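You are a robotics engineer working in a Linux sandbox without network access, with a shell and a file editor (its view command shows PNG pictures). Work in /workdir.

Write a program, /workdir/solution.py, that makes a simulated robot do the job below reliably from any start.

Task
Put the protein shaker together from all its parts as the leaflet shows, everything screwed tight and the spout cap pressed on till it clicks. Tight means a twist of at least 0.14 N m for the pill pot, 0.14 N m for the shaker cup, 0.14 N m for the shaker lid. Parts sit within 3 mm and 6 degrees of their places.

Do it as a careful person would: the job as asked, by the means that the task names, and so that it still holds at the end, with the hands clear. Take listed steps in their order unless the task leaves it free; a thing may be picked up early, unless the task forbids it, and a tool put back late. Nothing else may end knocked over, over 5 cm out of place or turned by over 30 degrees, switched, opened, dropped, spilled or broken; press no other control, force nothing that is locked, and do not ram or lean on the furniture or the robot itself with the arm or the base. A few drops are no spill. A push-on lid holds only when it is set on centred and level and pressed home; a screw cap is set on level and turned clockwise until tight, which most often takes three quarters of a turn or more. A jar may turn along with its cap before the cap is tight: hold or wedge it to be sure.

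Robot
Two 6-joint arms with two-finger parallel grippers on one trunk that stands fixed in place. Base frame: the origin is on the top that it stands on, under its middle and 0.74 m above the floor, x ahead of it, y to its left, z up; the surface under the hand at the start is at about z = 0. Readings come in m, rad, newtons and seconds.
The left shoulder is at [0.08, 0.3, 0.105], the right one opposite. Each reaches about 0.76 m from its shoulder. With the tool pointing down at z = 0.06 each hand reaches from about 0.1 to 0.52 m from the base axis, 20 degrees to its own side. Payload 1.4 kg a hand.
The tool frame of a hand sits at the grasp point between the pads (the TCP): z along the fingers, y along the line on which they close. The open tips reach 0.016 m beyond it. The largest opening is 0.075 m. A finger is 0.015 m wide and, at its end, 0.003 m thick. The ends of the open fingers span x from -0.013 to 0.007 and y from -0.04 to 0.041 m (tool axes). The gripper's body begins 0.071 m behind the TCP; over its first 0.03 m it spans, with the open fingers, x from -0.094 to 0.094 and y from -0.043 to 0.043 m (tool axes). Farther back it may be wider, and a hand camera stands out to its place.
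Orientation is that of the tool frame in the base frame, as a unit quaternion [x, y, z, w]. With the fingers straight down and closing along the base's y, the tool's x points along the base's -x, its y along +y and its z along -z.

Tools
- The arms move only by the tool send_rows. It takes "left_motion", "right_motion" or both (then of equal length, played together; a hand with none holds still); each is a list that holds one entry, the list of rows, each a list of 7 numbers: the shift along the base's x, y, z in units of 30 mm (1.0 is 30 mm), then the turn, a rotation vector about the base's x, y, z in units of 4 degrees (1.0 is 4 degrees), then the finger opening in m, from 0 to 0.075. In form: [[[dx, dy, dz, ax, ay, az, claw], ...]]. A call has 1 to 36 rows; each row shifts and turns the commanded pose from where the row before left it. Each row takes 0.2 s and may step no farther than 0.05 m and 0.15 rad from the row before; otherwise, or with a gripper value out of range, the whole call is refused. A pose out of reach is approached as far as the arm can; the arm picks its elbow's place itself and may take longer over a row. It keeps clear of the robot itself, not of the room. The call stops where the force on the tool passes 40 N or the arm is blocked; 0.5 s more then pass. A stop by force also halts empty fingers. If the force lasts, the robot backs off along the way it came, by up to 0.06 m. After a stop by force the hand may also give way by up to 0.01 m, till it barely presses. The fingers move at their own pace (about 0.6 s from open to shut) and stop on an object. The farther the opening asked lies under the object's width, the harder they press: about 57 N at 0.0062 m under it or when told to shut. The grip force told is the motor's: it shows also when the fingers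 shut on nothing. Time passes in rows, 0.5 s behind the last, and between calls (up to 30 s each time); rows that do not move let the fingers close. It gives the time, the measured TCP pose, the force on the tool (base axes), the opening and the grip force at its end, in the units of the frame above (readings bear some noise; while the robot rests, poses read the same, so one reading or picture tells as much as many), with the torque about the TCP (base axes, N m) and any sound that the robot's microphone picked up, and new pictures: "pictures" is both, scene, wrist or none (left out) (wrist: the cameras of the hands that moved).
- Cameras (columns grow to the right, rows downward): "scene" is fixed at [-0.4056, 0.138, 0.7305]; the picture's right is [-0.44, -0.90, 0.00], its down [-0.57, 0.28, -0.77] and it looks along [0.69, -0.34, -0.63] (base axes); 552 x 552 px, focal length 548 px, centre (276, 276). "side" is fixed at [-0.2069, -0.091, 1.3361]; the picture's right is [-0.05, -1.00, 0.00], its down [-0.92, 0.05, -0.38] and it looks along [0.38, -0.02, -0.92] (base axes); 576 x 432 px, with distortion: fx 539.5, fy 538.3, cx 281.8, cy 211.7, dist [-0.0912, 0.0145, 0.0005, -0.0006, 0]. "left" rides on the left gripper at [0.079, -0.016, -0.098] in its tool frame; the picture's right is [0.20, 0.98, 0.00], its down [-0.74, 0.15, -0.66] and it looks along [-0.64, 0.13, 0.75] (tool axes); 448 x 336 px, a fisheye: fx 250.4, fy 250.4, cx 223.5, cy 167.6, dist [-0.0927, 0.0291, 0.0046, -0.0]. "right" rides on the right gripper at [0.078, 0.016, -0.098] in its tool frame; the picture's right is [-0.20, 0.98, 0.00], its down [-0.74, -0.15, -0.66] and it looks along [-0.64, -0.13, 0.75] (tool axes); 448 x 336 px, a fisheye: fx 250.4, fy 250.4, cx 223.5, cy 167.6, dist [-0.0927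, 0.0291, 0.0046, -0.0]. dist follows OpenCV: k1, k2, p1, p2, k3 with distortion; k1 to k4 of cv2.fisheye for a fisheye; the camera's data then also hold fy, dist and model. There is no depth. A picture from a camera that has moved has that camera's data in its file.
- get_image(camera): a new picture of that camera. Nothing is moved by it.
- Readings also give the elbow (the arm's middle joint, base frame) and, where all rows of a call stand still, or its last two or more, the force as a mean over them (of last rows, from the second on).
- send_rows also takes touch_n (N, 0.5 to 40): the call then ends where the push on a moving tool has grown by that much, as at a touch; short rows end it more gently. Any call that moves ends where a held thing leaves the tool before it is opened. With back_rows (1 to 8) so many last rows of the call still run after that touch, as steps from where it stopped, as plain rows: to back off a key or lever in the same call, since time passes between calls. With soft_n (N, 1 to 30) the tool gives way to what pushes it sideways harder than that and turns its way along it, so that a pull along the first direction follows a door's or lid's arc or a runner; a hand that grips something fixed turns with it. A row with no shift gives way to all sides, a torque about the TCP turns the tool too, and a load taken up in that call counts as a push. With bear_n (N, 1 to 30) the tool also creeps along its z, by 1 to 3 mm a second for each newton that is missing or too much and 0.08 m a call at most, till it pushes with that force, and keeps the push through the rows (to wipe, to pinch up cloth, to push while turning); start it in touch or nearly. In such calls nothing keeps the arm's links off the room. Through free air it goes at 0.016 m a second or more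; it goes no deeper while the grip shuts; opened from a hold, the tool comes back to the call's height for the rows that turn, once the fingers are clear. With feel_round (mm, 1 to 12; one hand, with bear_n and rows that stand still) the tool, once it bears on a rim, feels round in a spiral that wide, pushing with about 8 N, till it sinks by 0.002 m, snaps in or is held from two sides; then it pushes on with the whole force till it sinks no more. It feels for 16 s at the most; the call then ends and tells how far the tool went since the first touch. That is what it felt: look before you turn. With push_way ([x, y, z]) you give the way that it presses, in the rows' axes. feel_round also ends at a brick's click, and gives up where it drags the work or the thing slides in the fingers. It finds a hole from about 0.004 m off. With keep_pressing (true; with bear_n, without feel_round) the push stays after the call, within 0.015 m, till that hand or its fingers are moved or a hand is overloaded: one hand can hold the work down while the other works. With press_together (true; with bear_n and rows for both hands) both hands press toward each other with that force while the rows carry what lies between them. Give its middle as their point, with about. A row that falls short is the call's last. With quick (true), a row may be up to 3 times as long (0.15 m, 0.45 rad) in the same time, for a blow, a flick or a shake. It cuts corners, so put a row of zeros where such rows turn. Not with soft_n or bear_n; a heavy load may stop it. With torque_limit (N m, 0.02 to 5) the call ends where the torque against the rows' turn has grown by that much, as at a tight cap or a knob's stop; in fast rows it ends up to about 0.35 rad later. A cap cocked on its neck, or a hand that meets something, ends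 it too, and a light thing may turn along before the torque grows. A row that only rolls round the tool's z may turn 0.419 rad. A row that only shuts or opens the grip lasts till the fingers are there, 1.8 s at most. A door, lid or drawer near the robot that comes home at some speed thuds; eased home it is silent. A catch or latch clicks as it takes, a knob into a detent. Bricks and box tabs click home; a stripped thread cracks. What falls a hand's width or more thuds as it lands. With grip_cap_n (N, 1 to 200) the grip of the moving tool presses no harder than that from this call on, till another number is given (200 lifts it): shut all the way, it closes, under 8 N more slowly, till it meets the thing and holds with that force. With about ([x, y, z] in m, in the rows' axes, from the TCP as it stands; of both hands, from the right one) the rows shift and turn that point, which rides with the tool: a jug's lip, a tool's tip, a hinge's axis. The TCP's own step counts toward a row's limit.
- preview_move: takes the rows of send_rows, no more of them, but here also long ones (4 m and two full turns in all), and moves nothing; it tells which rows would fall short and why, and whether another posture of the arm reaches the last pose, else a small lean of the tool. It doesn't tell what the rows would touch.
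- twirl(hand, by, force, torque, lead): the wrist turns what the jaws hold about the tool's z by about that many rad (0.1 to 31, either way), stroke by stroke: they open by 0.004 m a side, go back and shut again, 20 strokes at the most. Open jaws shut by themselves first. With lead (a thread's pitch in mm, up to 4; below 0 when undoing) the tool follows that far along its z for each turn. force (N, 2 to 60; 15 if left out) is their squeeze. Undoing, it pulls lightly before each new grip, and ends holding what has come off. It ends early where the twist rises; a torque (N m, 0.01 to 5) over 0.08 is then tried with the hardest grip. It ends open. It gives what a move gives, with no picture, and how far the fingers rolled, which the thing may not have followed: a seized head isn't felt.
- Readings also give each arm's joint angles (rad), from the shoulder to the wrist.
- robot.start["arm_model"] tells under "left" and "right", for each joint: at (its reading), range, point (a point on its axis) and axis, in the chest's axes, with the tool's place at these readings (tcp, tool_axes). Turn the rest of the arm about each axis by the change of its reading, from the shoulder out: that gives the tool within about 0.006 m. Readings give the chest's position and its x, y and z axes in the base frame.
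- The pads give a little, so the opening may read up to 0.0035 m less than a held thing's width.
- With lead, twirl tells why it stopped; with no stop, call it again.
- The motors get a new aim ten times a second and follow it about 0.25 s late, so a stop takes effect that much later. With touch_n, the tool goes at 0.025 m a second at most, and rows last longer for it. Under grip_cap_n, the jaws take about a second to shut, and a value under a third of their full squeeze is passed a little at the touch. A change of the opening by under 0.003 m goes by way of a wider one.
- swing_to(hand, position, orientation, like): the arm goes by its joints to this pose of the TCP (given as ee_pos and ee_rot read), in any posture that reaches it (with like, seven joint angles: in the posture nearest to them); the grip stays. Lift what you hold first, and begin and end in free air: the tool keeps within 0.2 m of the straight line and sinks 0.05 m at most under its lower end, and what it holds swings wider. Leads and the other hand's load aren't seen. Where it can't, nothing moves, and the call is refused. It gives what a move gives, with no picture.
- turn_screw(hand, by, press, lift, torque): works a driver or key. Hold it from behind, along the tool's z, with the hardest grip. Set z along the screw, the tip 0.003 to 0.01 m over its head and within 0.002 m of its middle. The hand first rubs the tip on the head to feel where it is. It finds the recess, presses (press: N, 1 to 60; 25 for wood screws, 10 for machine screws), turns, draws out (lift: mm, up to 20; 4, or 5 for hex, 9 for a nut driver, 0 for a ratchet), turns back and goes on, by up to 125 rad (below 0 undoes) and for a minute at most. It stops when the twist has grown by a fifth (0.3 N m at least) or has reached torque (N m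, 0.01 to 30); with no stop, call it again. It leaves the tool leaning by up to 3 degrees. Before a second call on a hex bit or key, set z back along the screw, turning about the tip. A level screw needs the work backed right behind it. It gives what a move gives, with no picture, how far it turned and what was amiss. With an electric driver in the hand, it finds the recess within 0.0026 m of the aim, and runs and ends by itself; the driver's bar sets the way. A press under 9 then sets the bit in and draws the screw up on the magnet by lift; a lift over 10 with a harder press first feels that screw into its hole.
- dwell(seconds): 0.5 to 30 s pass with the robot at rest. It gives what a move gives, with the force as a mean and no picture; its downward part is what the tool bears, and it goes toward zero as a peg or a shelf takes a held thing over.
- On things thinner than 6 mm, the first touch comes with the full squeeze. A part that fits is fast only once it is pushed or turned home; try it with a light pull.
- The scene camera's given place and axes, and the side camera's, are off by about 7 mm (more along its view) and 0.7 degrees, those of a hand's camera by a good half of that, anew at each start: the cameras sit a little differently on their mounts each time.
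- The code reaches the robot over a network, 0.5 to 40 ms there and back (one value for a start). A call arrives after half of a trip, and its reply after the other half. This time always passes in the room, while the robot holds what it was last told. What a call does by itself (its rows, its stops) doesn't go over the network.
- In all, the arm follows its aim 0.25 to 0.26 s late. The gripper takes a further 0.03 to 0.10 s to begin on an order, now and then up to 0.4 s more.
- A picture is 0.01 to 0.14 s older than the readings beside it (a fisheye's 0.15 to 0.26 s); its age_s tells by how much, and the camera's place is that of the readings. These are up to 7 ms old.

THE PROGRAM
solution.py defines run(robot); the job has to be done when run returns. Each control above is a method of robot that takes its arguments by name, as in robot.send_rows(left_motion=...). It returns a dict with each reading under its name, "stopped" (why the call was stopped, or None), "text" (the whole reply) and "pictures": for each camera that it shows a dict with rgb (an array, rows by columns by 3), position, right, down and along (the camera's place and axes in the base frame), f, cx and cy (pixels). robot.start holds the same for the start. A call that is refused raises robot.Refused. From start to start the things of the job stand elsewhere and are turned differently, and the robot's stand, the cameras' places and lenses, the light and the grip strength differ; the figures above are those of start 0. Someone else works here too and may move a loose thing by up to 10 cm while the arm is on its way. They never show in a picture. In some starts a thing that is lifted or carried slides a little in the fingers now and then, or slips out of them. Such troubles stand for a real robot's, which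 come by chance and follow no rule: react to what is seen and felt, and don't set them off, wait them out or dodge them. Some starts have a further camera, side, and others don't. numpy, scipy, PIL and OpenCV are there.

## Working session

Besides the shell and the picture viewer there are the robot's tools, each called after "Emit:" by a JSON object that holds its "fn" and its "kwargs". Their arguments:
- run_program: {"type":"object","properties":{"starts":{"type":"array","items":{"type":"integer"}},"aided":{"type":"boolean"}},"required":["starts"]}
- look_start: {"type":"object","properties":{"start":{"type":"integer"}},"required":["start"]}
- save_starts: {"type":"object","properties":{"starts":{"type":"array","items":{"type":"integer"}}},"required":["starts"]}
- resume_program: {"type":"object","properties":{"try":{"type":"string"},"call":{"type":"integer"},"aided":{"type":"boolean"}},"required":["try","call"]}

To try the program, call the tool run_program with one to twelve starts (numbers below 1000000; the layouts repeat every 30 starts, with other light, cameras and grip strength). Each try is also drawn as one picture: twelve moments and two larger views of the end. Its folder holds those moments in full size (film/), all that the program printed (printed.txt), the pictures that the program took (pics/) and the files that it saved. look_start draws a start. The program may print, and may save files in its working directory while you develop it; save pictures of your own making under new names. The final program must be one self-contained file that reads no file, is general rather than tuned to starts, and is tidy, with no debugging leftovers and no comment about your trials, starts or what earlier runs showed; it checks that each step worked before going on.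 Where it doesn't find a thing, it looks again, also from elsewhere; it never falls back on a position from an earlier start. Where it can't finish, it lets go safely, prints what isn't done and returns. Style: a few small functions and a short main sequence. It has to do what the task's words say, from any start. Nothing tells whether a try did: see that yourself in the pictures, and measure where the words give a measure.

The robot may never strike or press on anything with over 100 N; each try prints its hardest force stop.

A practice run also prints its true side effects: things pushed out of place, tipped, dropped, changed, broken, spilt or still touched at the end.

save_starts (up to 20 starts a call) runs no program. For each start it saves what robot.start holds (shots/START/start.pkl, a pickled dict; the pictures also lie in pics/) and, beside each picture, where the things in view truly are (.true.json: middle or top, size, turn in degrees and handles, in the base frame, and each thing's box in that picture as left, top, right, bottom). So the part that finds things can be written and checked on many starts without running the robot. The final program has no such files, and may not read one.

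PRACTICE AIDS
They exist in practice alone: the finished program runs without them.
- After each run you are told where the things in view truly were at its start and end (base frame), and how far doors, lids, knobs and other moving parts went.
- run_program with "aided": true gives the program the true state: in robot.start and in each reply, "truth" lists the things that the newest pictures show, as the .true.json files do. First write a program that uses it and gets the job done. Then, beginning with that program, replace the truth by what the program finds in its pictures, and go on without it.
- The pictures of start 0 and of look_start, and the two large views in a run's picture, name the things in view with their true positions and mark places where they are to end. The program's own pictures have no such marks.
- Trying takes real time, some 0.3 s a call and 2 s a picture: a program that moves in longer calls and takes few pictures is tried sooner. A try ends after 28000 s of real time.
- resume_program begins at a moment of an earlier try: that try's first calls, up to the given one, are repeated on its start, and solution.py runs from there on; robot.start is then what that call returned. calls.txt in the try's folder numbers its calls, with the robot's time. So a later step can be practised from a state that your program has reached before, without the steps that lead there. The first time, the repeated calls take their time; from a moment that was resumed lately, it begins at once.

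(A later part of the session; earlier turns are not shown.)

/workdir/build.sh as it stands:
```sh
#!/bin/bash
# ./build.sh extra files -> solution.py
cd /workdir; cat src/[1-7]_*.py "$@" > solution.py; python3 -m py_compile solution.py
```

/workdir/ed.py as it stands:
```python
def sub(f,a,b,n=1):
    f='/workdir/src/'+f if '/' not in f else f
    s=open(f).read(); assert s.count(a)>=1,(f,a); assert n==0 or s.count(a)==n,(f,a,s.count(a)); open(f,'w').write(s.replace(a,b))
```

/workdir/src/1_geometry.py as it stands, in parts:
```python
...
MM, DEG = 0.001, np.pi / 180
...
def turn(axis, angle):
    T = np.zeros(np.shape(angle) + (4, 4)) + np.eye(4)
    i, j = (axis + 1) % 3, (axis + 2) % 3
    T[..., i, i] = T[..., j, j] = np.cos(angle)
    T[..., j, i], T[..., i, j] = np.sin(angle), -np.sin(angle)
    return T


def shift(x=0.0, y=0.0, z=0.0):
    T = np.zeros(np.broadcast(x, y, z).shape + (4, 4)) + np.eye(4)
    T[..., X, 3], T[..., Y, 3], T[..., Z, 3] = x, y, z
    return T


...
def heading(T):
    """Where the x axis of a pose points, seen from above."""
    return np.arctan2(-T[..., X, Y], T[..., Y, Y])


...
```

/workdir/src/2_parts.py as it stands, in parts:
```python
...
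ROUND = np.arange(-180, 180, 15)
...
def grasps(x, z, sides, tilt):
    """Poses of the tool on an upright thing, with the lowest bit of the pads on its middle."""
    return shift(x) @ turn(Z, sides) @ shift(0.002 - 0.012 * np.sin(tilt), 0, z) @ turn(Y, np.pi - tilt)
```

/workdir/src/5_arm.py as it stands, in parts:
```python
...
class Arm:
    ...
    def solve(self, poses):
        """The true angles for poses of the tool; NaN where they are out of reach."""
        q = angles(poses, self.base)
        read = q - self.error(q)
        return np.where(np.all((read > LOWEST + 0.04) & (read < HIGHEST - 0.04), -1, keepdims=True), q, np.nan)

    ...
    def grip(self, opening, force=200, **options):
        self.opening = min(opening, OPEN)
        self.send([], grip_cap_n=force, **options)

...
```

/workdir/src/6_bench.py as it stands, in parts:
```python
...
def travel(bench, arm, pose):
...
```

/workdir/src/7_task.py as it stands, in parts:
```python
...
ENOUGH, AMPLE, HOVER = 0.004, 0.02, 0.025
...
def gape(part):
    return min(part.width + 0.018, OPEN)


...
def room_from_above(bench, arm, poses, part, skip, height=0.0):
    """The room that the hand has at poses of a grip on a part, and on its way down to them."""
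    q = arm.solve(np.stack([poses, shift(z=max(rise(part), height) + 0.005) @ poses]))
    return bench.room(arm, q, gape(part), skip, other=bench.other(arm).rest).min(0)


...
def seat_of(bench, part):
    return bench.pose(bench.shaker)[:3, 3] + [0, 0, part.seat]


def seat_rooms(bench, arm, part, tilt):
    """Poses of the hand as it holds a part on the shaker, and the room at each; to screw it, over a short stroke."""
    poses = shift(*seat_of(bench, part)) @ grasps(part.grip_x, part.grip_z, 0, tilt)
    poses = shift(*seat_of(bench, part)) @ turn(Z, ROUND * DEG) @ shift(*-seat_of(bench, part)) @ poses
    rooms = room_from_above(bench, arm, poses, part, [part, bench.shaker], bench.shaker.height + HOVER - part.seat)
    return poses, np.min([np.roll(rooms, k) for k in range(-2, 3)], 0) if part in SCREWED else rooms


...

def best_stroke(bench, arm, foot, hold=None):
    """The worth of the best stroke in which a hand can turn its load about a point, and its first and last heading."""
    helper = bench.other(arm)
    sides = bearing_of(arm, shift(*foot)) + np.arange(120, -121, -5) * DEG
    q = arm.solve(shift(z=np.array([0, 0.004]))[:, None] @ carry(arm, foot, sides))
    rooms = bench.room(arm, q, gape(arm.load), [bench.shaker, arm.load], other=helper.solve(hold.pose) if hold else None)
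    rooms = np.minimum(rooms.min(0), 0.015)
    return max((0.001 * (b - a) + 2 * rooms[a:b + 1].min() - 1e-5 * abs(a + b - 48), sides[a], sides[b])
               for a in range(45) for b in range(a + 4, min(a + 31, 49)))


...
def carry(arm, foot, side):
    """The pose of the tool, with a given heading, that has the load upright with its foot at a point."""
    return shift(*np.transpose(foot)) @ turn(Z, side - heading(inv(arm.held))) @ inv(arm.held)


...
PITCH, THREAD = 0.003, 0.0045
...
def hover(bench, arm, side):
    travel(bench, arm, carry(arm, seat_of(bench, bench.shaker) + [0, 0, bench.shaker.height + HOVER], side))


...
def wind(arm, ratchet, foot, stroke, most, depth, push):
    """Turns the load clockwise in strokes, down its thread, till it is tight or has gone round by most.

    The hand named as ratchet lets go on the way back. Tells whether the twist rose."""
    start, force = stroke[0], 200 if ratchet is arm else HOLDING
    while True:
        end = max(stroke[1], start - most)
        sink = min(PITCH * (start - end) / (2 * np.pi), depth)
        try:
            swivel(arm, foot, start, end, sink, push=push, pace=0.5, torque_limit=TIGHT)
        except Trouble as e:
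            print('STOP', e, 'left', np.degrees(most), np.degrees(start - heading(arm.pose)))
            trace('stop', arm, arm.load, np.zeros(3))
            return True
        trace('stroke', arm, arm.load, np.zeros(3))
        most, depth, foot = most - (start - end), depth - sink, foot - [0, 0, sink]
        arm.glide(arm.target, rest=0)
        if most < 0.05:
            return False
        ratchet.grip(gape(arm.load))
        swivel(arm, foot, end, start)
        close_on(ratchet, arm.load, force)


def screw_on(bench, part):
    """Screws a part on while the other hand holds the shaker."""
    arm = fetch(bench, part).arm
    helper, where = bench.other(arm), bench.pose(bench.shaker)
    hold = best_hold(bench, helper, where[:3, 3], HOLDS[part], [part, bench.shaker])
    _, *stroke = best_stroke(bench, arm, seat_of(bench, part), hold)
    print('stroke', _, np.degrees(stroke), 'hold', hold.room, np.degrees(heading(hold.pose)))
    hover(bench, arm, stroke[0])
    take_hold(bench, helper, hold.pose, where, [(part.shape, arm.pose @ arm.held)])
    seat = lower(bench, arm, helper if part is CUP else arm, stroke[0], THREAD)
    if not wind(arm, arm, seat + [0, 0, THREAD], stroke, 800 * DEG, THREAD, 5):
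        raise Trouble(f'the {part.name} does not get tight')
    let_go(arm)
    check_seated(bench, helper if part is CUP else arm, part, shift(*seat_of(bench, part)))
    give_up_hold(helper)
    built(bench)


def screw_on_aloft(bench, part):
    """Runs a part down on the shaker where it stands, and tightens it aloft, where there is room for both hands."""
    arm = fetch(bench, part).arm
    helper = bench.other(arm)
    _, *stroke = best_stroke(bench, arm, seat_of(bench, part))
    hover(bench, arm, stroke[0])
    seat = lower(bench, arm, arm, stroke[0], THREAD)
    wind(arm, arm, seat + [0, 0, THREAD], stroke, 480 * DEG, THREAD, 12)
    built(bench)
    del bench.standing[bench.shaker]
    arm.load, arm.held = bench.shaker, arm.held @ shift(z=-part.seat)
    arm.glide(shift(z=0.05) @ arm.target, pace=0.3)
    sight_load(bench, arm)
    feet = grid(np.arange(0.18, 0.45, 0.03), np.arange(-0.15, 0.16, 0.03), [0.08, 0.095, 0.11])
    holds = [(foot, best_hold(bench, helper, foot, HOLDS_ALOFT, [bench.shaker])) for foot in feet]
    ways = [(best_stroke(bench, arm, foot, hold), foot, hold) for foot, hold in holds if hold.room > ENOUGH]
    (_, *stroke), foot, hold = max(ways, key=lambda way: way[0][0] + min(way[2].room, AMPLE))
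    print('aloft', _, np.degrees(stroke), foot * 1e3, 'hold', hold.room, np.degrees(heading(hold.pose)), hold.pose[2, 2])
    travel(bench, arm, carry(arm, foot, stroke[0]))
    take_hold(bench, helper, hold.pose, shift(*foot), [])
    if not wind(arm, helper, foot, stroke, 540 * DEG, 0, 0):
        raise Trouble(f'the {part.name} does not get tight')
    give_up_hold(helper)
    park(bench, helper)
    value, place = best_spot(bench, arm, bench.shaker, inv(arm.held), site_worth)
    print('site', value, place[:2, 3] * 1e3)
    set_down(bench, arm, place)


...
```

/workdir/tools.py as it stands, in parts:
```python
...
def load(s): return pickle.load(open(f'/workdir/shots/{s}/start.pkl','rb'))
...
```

```bash
cd /workdir && python3 - <<'E'
from ed import sub
sub('7_task.py','''def best_stroke(bench, arm, foot, hold=None):
    """The worth of the best stroke in which a hand can turn its load about a point, and its first and last heading."""
''','''def best_stroke(bench, arm, foot, lift, hold=None):
    """The worth of the best stroke in which a hand can turn its load about a point, and its first and last heading.

    Midway in the stroke, the hand has to have room to lift the load."""
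''')
sub('7_task.py','''    q = arm.solve(shift(z=np.array([0, 0.004]))[:, None] @ carry(arm, foot, sides))''','''    q = arm.solve(shift(z=np.array([0, THREAD, lift]))[:, None] @ carry(arm, foot, sides))''')
sub('7_task.py','''    rooms = np.minimum(rooms.min(0), 0.015)
    return max((0.001 * (b - a) + 2 * rooms[a:b + 1].min() - 1e-5 * abs(a + b - 48), sides[a], sides[b])
               for a in range(45) for b in range(a + 4, min(a + 31, 49)))''','''    low, high = rooms[:2].min(0), np.minimum(rooms[2], 0.015)
    return max((0.002 * n + 2 * min(low[k - n:k + n + 1].min(), high[k]) - 2e-5 * abs(k - 24), sides[k - n], sides[k + n])
               for k in range(2, 47) for n in range(2, min(k, 48 - k, 15) + 1))''')
sub('7_task.py','best_stroke(bench, arm, seat_of(bench, part), hold)','best_stroke(bench, arm, seat_of(bench, part), clearance(bench, part), hold)')
sub('7_task.py','best_stroke(bench, arm, seat_of(bench, part))','best_stroke(bench, arm, seat_of(bench, part), clearance(bench, part))')
sub('7_task.py','best_stroke(bench, arm, foot, hold), foot','best_stroke(bench, arm, foot, 0.01, hold), foot')
sub('7_task.py','''def seat_rooms(''','''def clearance(bench, part):
    """How far over its seat a part is carried."""
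    return bench.shaker.height + HOVER - part.seat


def seat_rooms(''')
sub('7_task.py','''    poses = shift(*seat_of(bench, part)) @ grasps(part.grip_x, part.grip_z, 0, tilt)
    poses = shift(*seat_of(bench, part)) @ turn(Z, ROUND * DEG) @ shift(*-seat_of(bench, part)) @ poses
    rooms = room_from_above(bench, arm, poses, part, [part, bench.shaker], bench.shaker.height + HOVER - part.seat)''','''    poses = shift(*seat_of(bench, part)) @ grasps(0, part.grip_z, ROUND * DEG, tilt)
    rooms = room_from_above(bench, arm, poses, part, [part, bench.shaker], clearance(bench, part))''')
sub('7_task.py','''    travel(bench, arm, carry(arm, seat_of(bench, bench.shaker) + [0, 0, bench.shaker.height + HOVER], side))''','''    travel(bench, arm, carry(arm, seat_of(bench, arm.load) + [0, 0, clearance(bench, arm.load)], side))''')
sub('7_task.py','hover(bench, arm, stroke[0])','hover(bench, arm, np.mean(stroke))',2)
sub('7_task.py','stroke[0], THREAD)','np.mean(stroke), THREAD)',2)
sub('7_task.py','carry(arm, foot, stroke[0])','carry(arm, foot, np.mean(stroke))')
sub('7_task.py','''    start, force = stroke[0], 200''','''    start, force = np.mean(stroke), 200''')
sub('7_task.py','''        ratchet.grip(gape(arm.load))
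''','''        ratchet.grip(gape(arm.load))
        start = stroke[0]
''')
E
./build.sh src/dev.py; (python3 fake.py $(seq 0 14) > /tmp/a.txt & python3 fake.py $(seq 15 29) > /tmp/b.txt; wait); cat /tmp/a.txt /tmp/b.txt | grep -v '^ *File\|^$' | sed 's/Traceback (most recent call last)://'
```

```text
start 0: scoop l0 2; pill pot r0 20; aloft 0.02 [-28. -88.] [ 300. -150.   95.] hold 0.029 -61.928 -0.174; site 0.262 [210.   0.]; divider r0 20; cup r30 7; stroke 0.041 [128.4  68.4] hold 0.009 -83.443; carry loop r30 19; mixing grid l32 19; lid r40 18; stroke 0.048 [113.4  23.4] hold 0.035 -83.443; spout cap l34 19; calls 172 cpu 10; 
start 1: 
Trouble: no free way for the left arm
; calls 3 cpu 2; 
start 2: scoop r0 20; pill pot r15 18; aloft 0.033 [135.3 -14.7] [180. -90. 110.] hold 0.022 -92.897 0.0; site 0.199 [120. -60.]; divider l0 20; cup r45 37; relocate cup True; cup r30 7; stroke 0.042 [101.  41.] hold 0.009 -110.542; carry loop r30 19; mixing grid r32 19; lid r40 16; stroke 0.044 [116.  46.] hold 0.023 -110.542; spout cap l34 19; calls 181 cpu 10; 
start 3: scoop r0 20; pill pot r0 19; aloft 0.014 [ 32. -88.] [ 300. -150.   95.] hold 0.024 -41.928 -0.174; site 0.253 [150.   0.]; divider l15 18; cup l30 7; stroke 0.041 [ -68.3 -128.3] hold 0.009 83.301; carry loop r30 19; mixing grid l32 19; lid r0 23; relocate lid True; lid l40 18; stroke 0.046 [ -43.3 -123.3] hold 0.034 93.301; spout cap r34 19; calls 178 cpu 11; 
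start 4: scoop r15 18; pill pot r0 20; aloft 0.013 [-53.1 -73.1] [ 300. -120.   95.] hold 0.029 -60.255 -0.174; site 0.239 [240.   0.]; divider l0 20; cup r30 7; stroke 0.029 [124. 104.] hold 0.009 -39.045; carry loop r30 19; mixing grid l32 19; lid r40 18; stroke 0.05 [109.   9.] hold 0.025 -79.045; spout cap l34 19; calls 213 cpu 9; 
start 5: scoop r0 20; pill pot r0 20; aloft 0.013 [-53.1 -73.1] [ 300. -120.   95.] hold 0.029 -60.255 -0.174; site 0.202 [240. -30.]; divider r0 20; cup r30 7; stroke 0.041 [116.3  56.3] hold 0.009 -91.397; carry loop l30 19; mixing grid l40 18; lid r40 18; stroke 0.05 [106.3   6.3] hold 0.025 -91.397; spout cap r34 19; calls 190 cpu 9; 
start 6: scoop r0 20; pill pot r0 20; aloft 0.013 [-63.1 -83.1] [ 300. -120.   95.] hold 0.025 -70.255 -0.174; site 0.265 [270.  30.]; divider l0 20; cup r40 6; stroke 0.025 [122.5  32.5] hold 0.009 -22.134; carry loop l30 19; mixing grid l32 19; 
Trouble: no free way for the left arm
; calls 143 cpu 8; 
start 7: scoop r0 20; pill pot r0 20; aloft 0.013 [-39.1 -59.1] [210. -30.  95.] hold 0.024 -45.556 -0.174; 
Trouble: no free way for the left arm
; calls 34 cpu 3; 
start 8: scoop r0 20; pill pot r15 18; aloft 0.018 [138.4 -11.6] [180. -60. 110.] hold 0.023 -111.565 -0.174; site 0.233 [120. -60.]; divider l0 20; cup r30 7; stroke 0.042 [121.  61.] hold 0.009 -90.542; carry loop r30 19; mixing grid l32 19; lid r40 16; stroke 0.044 [116.  46.] hold 0.026 -100.542; spout cap r34 19; calls 173 cpu 10; 
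start 9: scoop l30 4; relocate scoop True; scoop l0 19; pill pot l0 18; aloft 0.014 [ 74.4 -45.6] [270. 120.  95.] hold 0.029 43.435 -0.174; site 0.275 [330. -30.]; divider r0 20; cup l45 22; relocate cup True; cup r40 6; stroke 0.036 [110.  80.] hold 0.009 -70.711; carry loop r30 19; mixing grid r32 19; lid r40 18; stroke 0.038 [95. 55.] hold 0.028 -0.711; spout cap r34 19; calls 208 cpu 12; 
start 10: scoop r15 18; pill pot r0 20; aloft 0.013 [-53.1 -73.1] [ 300. -120.   95.] hold 0.029 -60.255 -0.174; site 0.238 [240.   0.]; divider r0 20; cup r30 7; stroke 0.029 [124. 104.] hold 0.009 -39.045; carry loop l30 19; mixing grid l40 18; lid r40 12; stroke 0.05 [109.   9.] hold 0.014 -79.045; spout cap r34 19; calls 211 cpu 9; 
start 11: scoop r0 20; pill pot r15 5; aloft 0.018 [140.3  -9.7] [180. -90.  95.] hold 0.021 -102.897 -0.174; site 0.233 [120. -60.]; divider r0 20; cup r30 7; stroke 0.042 [111.  51.] hold 0.009 -100.542; carry loop l30 19; mixing grid l32 19; lid r40 16; stroke 0.044 [116.  46.] hold 0.037 -110.542; spout cap r34 19; calls 195 cpu 9; 
start 12: scoop r0 20; pill pot r15 15; aloft 0.033 [120. -30.] [270. -90. 110.] hold 0.023 -71.699 0.0; site 0.273 [180. -30.]; divider r0 20; relocate cup False; relocate cup False; relocate lid False; relocate carry loop False; 
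Trouble: no way to bring the cup to the shaker
; calls 65 cpu 18; 
start 13: scoop r0 20; pill pot r0 20; aloft 0.013 [-43.1 -63.1] [ 300. -120.   95.] hold 0.029 -50.255 -0.174; site 0.248 [180. -30.]; divider l0 20; cup r40 6; stroke 0.036 [131. 101.] hold 0.009 -50.024; carry loop r40 17; mixing grid r32 19; lid l40 18; stroke 0.044 [ -45. -115.] hold 0.024 86.038; spout cap r34 19; calls 207 cpu 11; 
start 14: scoop r0 11; relocate scoop True; scoop l0 20; pill pot r15 18; aloft 0.022 [128.4 108.4] [180. -60. 110.] hold 0.025 -61.565 -0.174; site 0.301 [240.  90.]; divider l0 20; cup r40 6; stroke 0.025 [125.2  35.2] hold 0.009 -19.412; carry loop l30 19; mixing grid l32 19; lid l40 18; stroke 0.05 [  0.6 -99.4] hold 0.037 65.225; spout cap l34 19; calls 198 cpu 11; 
start 15: scoop r15 18; pill pot r15 18; aloft 0.018 [143.2  -6.8] [180.   0.  95.] hold 0.021 -98.199 -0.174; site 0.188 [240.   0.]; divider r0 20; cup r30 7; stroke 0.029 [124. 104.] hold 0.009 -39.047; carry loop r30 19; mixing grid l32 19; lid l40 18; stroke 0.05 [  -9. -109.] hold 0.029 59.036; spout cap r34 19; calls 185 cpu 11; 
start 16: 
    r=_rel(b,p,w); print('relocate',p.name,r,end='; '); return r
Trouble: no free way for the left arm
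; calls 3 cpu 4; 
start 17: scoop l0 20; pill pot l0 20; aloft 0.013 [73.1 53.1] [300. 120.  95.] hold 0.021 60.255 -0.174; site 0.227 [270.  30.]; divider l0 20; cup l40 6; stroke 0.038 [ -72.1 -112.1] hold 0.009 77.537; carry loop l30 19; mixing grid l32 19; lid l40 18; stroke 0.05 [  -2.1 -102.1] hold 0.025 97.537; spout cap r40 18; calls 194 cpu 8; 
start 18: scoop r0 20; pill pot l0 20; aloft 0.02 [88. 28.] [300. 150.  95.] hold 0.029 61.928 -0.174; site 0.264 [150.   0.]; divider l0 20; cup r30 7; stroke 0.041 [118.3  58.3] hold 0.009 -93.301; relocate carry loop False; relocate carry loop False; relocate shaker False; relocate lid False; 
Trouble: no way to bring the carry loop to the shaker
; calls 102 cpu 18; 
start 19: scoop r0 20; pill pot r15 18; aloft 0.027 [76.4 56.4] [240.  30. 110.] hold 0.011 -26.31 0.0; 
Trouble: no free way for the left arm
; calls 34 cpu 3; 
start 20: scoop r0 20; pill pot r0 20; aloft 0.013 [-53.1 -73.1] [ 300. -120.   95.] hold 0.029 -60.255 -0.174; site 0.202 [180. -30.]; divider l0 20; cup r30 7; stroke 0.042 [121.  61.] hold 0.009 -90.024; carry loop r30 19; mixing grid l32 19; lid r40 13; stroke 0.048 [116.  26.] hold 0.015 -100.024; spout cap r34 19; calls 193 cpu 9; 
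start 21: scoop r0 20; pill pot r0 20; aloft 0.013 [-53.1 -73.1] [ 300. -120.   95.] hold 0.029 -60.255 -0.174; site 0.2 [150.   0.]; divider r0 20; cup r30 7; stroke 0.04 [138.3  88.3] hold 0.009 -63.307; carry loop r30 4; mixing grid l32 19; lid r40 18; stroke 0.046 [123.3  43.3] hold 0.034 -93.307; spout cap r34 19; calls 191 cpu 11; 
start 22: scoop r0 20; pill pot r0 20; aloft 0.029 [108.4 -41.6] [180. -60.  95.] hold 0.008 -91.565 0.0; 
Trouble: no free way for the left arm
; calls 34 cpu 3; 
start 23: scoop l0 20; pill pot l0 20; aloft 0.013 [73.1 53.1] [300. 120.  95.] hold 0.029 60.255 -0.174; site 0.264 [150.   0.]; divider l0 20; cup r30 7; stroke 0.04 [138.3  88.3] hold 0.009 -63.301; carry loop l30 19; mixing grid l32 19; lid l40 18; stroke 0.046 [ -43.3 -123.3] hold 0.034 93.307; spout cap l34 19; calls 190 cpu 11; 
start 24: scoop r0 20; pill pot r0 20; aloft 0.013 [-53.1 -73.1] [ 300. -120.   95.] hold 0.029 -60.255 -0.174; site 0.224 [180.  60.]; divider r0 20; cup r40 6; stroke 0.034 [136.6 116.6] hold 0.009 -33.444; 
Trouble: no free way for the left arm
; calls 96 cpu 8; 
start 25: scoop l0 20; pill pot l0 20; aloft 0.028 [57. 37.] [210.  60.  95.] hold 0.008 47.38 0.0; 
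Trouble: no free way for the right arm
; calls 34 cpu 3; 
start 26: scoop r0 20; pill pot r15 18; aloft 0.033 [125.2 -24.8] [ 210. -120.  110.] hold 0.023 -70.346 0.0; 
Trouble: no free way for the left arm
; calls 34 cpu 4; 
start 27: scoop r15 18; shaker r0 22; relocate shaker True; pill pot r0 20; aloft 0.014 [ 45.6 -74.4] [ 270. -120.   95.] hold 0.029 -43.435 -0.174; site 0.263 [300. -30.]; divider l0 10; cup r30 7; stroke 0.03 [113.4  -6.6] hold 0.009 -53.981; carry loop r30 17; mixing grid r32 19; lid r40 18; stroke 0.05 [98.4 -1.6] hold 0.037 -53.981; spout cap r34 19; calls 172 cpu 11; 
start 28: relocate scoop False; relocate scoop False; relocate lid False; relocate mixing grid False; 
Trouble: no way to bring the scoop to the shaker
; calls 3 cpu 7; 
start 29: scoop l15 0; relocate scoop True; scoop r0 20; pill pot r0 20; aloft 0.019 [-38. -88.] [ 300. -150.   95.] hold 0.022 -61.928 -0.174; site 0.24 [180. -30.]; divider l0 20; cup r30 7; stroke 0.036 [131. 101.] hold 0.009 -50.024; carry loop r30 19; mixing grid l32 19; lid r40 18; stroke 0.048 [116.  26.] hold 0.034 -100.024; spout cap r34 19; calls 194 cpu 10; 
```

Emit:
{"fn": "run_program", "kwargs": {"starts": [20], "aided": true}}

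```text
start 20: the program ran to its end; ended at 297 s after 145 calls; force stops 0; side effects: shake divider is still touched; picture: runs/017_start20/film.png
truly, at the start (base frame, m): powder pot middle [0.25, -0.037, 0.025], turned -156.0 degrees; powder scoop middle [0.13, -0.096, 0.022], turned -138.0 degrees; pill divider middle [0.329, -0.079, 0.012], turned -174.0 degrees; carry loop middle [0.431, -0.409, 0.004], turned 95.0 degrees; mixing grid middle [0.176, -0.197, 0.01], turned -37.0 degrees; pill pot middle [0.29, -0.157, 0.019], turned 168.0 degrees; shaker cup middle [0.361, -0.239, 0.081], turned -88.0 degrees; shaker lid middle [0.247, -0.308, 0.016], turned -174.0 degrees; spout cap middle [0.501, -0.238, 0.01], turned -45.0 degrees; leaflet middle [0.477, 0.049, 0.133], turned -47.0 degrees; green day pod middle [0.602, -0.494, 0.014], turned -48.0 degrees; red day pod middle [0.544, -0.552, 0.014], turned -41.0 degrees; blue day pod middle [0.66, -0.436, 0.014], turned -39.0 degrees; purple day pod middle [0.651, -0.544, 0.014], turned -47.0 degrees; orange day pod middle [0.742, -0.403, 0.014], turned -50.0 degrees; yellow day pod middle [0.593, -0.602, 0.014], turned -43.0 degrees
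truly, at the end (base frame, m): powder pot middle [0.243, 0.031, 0.025], turned -59.0 degrees; powder scoop middle [0.243, 0.026, 0.026], turned -22.0 degrees; pill divider middle [0.238, 0.03, 0.066], turned 91.0 degrees; carry loop middle [0.431, -0.409, 0.004], turned 95.0 degrees; mixing grid middle [0.176, -0.197, 0.01], turned -37.0 degrees; pill pot middle [0.243, 0.031, 0.059], turned 80.0 degrees; shaker cup middle [0.361, -0.239, 0.081], turned -88.0 degrees; shaker lid middle [0.247, -0.308, 0.016], turned -174.0 degrees; spout cap middle [0.501, -0.238, 0.01], turned -45.0 degrees; leaflet middle [0.477, 0.049, 0.133], turned -47.0 degrees; red day pod middle [0.544, -0.552, 0.014], turned -41.0 degrees; green day pod middle [0.602, -0.494, 0.014], turned -48.0 degrees
6.1  5.8] Fz 9.1 Tz 0.08 w 0.0564 true [0. 0. 1.] tilt 1 0 yaw 149.0 -168.0
   #86 r stroke [0. 0. 0.] lag [-8.9 -1.1  5.1] Fz 7.3 Tz 0.09 w 0.0568 true [0. 0. 1.] tilt 0 0 yaw 45.0 -172.0
aloft 0.01843438545543888 [-49. -69.] [300. -90.  95.] hold 0.029193578976907008 -58.136810507173266 -0.1736481776669303
   #96 r stroke [0. 0. 0.] lag [ 0.  -0.7  0.6] Fz 0.4 Tz 0.04 w 0.0568 true [0. 0. 1.] tilt 1 1 yaw -49.0 103.0
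   #101 r stroke [0. 0. 0.] lag [-1.1 -0.2  1.2] Fz 1.0 Tz 0.0 w 0.0568 true [0. 0. 0.] tilt 0 0 yaw -49.0 122.0
   #106 r stroke [0. 0. 0.] lag [-1.   0.5  0.5] Fz 0.9 Tz 0.02 w 0.0568 true [0. 0. 1.] tilt 0 1 yaw -49.0 142.0
   #111 r stroke [0. 0. 0.] lag [-1.9 -0.7  0.9] Fz -0.1 Tz 0.17 w 0.0568 true [0. 1. 0.] tilt 1 1 yaw -48.0 160.0
   #116 TEXT stopped in row 7 (right hand): the torque grew by the amount asked; the commanded pose is now the measured one
STOP the right arm stopped: stopped in row 7 (right hand): the torque grew by the amount asked; the commanded pose is now the measured one left 470.00000000000006 15.187400010084472
   #116 r stop [0. 0. 0.] lag [0. 0. 0.] Fz -1.4 Tz -0.01 w 0.0568 true [0. 1. 0.] tilt 1 1 yaw -44.0 177.0
site 0.1979773562935051 [240.  30.]
== divider
   #137 l line [-2.4 -2.1 -1.4] lag [-0.7  0.1 -0. ] Fz 0.9 Tz 0.04 w 0.0106 true [-2.  -1.9 45.5] tilt 1 0 yaw 91.0 80.0
   #139 l line [-0.2  0.2 -1.9] lag [-1.3  0.4 -1.4] Fz 1.2 Tz -0.01 w 0.0106 true [-0.   0.1 32.5] tilt 1 0 yaw 91.0 80.0
   #141 l line [1.3 1.5 1.2] lag [-0.4  0.9 -1.2] Fz -1.2 Tz 0.02 w 0.0106 true [ 2.   1.1 30.5] tilt 1 0 yaw 91.0 80.0
   #143 l line [0.1 0.7 0.5] lag [-0.4  1.5 -0.4] Fz 0.6 Tz -0.04 w 0.0106 true [ 1.   0.1 30.5] tilt 1 0 yaw 91.0 80.0
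Traceback (most recent call last):
  File "solution.py", line 1409, in run
    try: _run(Spy(robot))
         ~~~~^^^^^^^^^^^^
  File "solution.py", line 1376, in run
    step(bench, part)
    ~~~~^^^^^^^^^^^^^
  File "solution.py", line 1267, in insert
    lower(bench, arm, arm, side, 0.014 if part is SCOOP else 0.0005)
    ~~~~~^^^^^^^^^^^^^^^^^^^^^^^^^^^^^^^^^^^^^^^^^^^^^^^^^^^^^^^^^^^
  File "solution.py", line 1230, in lower
    off = off_seat(bench, eye.view(), arm.load, arm.pose @ arm.held)
  File "solution.py", line 1105, in off_seat
    pose = sight(bench, view, part, pose, 0.006)
  File "solution.py", line 1089, in sight
    raise Trouble(f'the {part.name} is not seen where it should be')
<run_path>.Trouble: the divider is not seen where it should be

calls 146 cpu 32
```

```bash
cd /workdir && head -32 runs/017_start20/printed.txt | cut -c1-200; python3 replay.py 017_start20 137 146 > /dev/null
```

```text
== scoop
   #41 r line [-2.  -0.8 -0.8] lag [-0.4 -0.5 -0.9] Fz 0.8 Tz -0.01 w 0.0106 true [-2.  1. 62.] tilt 1 0 yaw -119.0 -156.0
   #43 r line [-0.3  0.   2.9] lag [-0.7 -0.2  0.6] Fz 1.5 Tz -0.02 w 0.0106 true [ 0.  1. 52.] tilt 0 0 yaw -119.0 -156.0
   #45 r line [-0.5 -0.8  0.2] lag [-1.  -1.   0.3] Fz 1.0 Tz -0.01 w 0.0106 true [ 0.  1. 45.] tilt 0 0 yaw -119.0 -156.0
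   #47 r line [ 0.6  0.4 -1.4] lag [-1.1 -0.4 -0.6] Fz 0.5 Tz -0.02 w 0.0106 true [ 1.  2. 44.] tilt 0 0 yaw -119.0 -156.0
   #49 r lowered [-0.5 -1.   0.3] lag [-1.4 -1.6  0.8] Fz 0.3 Tz -0.01 w 0.0106 true [ 0.  1. 12.] tilt 0 0 yaw -119.0 -156.0
   #52 r seated [ 0.4 -1.2 -0.5] lag [-0.7 -0.8 -1.9] Fz -0.6 Tz 0.01 w 0.0198 true [ 0. -2.  0.] tilt 0 0 yaw -119.0 -157.0
== pill pot
   #62 r line [ 0.9  4.3 -1.2] lag [-0.1  1.  -0.3] Fz -0.8 Tz 0.01 w 0.0568 true [ 1.  5. 27.] tilt 1 0 yaw 162.0 -157.0
   #64 r line [-0.2  1.2 -1.3] lag [ 0.5  1.4 -0.4] Fz 0.7 Tz -0.02 w 0.0568 true [ 0.  2. 15.] tilt 0 0 yaw 162.0 -157.0
   #66 r line [ 0.3  0.3 -0.1] lag [0.7 1.7 0.1] Fz -0.1 Tz -0.02 w 0.0568 true [ 0.  0. 13.] tilt 0 0 yaw 162.0 -157.0
   #68 r lowered [-1.  -0.3  0.1] lag [0.2 1.4 0.8] Fz -0.1 Tz -0.03 w 0.0568 true [0. 1. 5.] tilt 0 0 yaw 162.0 -157.0
   #69 r stroke [0. 0. 0.] lag [-3.8  5.7  4.4] Fz 6.2 Tz 0.02 w 0.0568 true [0. 0. 4.] tilt 0 0 yaw 87.0 -158.0
   #75 r stroke [0. 0. 0.] lag [-4.9  4.1  4.5] Fz 8.3 Tz 0.08 w 0.0568 true [0. 1. 3.] tilt 1 1 yaw -62.0 -165.0
   #81 r stroke [0. 0. 0.] lag [-5.8  6.1  5.8] Fz 9.1 Tz 0.08 w 0.0564 true [0. 0. 1.] tilt 1 0 yaw 149.0 -168.0
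   #86 r stroke [0. 0. 0.] lag [-8.9 -1.1  5.1] Fz 7.3 Tz 0.09 w 0.0568 true [0. 0. 1.] tilt 0 0 yaw 45.0 -172.0
aloft 0.01843438545543888 [-49. -69.] [300. -90.  95.] hold 0.029193578976907008 -58.136810507173266 -0.1736481776669303
   #96 r stroke [0. 0. 0.] lag [ 0.  -0.7  0.6] Fz 0.4 Tz 0.04 w 0.0568 true [0. 0. 1.] tilt 1 1 yaw -49.0 103.0
   #101 r stroke [0. 0. 0.] lag [-1.1 -0.2  1.2] Fz 1.0 Tz 0.0 w 0.0568 true [0. 0. 0.] tilt 0 0 yaw -49.0 122.0
   #106 r stroke [0. 0. 0.] lag [-1.   0.5  0.5] Fz 0.9 Tz 0.02 w 0.0568 true [0. 0. 1.] tilt 0 1 yaw -49.0 142.0
   #111 r stroke [0. 0. 0.] lag [-1.9 -0.7  0.9] Fz -0.1 Tz 0.17 w 0.0568 true [0. 1. 0.] tilt 1 1 yaw -48.0 160.0
   #116 TEXT stopped in row 7 (right hand): the torque grew by the amount asked; the commanded pose is now the measured one
STOP the right arm stopped: stopped in row 7 (right hand): the torque grew by the amount asked; the commanded pose is now the measured one left 470.00000000000006 15.187400010084472
   #116 r stop [0. 0. 0.] lag [0. 0. 0.] Fz -1.4 Tz -0.01 w 0.0568 true [0. 1. 0.] tilt 1 1 yaw -44.0 177.0
site 0.1979773562935051 [240.  30.]
== divider
   #137 l line [-2.4 -2.1 -1.4] lag [-0.7  0.1 -0. ] Fz 0.9 Tz 0.04 w 0.0106 true [-2.  -1.9 45.5] tilt 1 0 yaw 91.0 80.0
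   #139 l line [-0.2  0.2 -1.9] lag [-1.3  0.4 -1.4] Fz 1.2 Tz -0.01 w 0.0106 true [-0.   0.1 32.5] tilt 1 0 yaw 91.0 80.0
   #141 l line [1.3 1.5 1.2] lag [-0.4  0.9 -1.2] Fz -1.2 Tz 0.02 w 0.0106 true [ 2.   1.1 30.5] tilt 1 0 yaw 91.0 80.0
   #143 l line [0.1 0.7 0.5] lag [-0.4  1.5 -0.4] Fz 0.6 Tz -0.04 w 0.0106 true [ 1.   0.1 30.5] tilt 1 0 yaw 91.0 80.0
Traceback (most recent call last):
  File "solution.py", line 1409, in run
```

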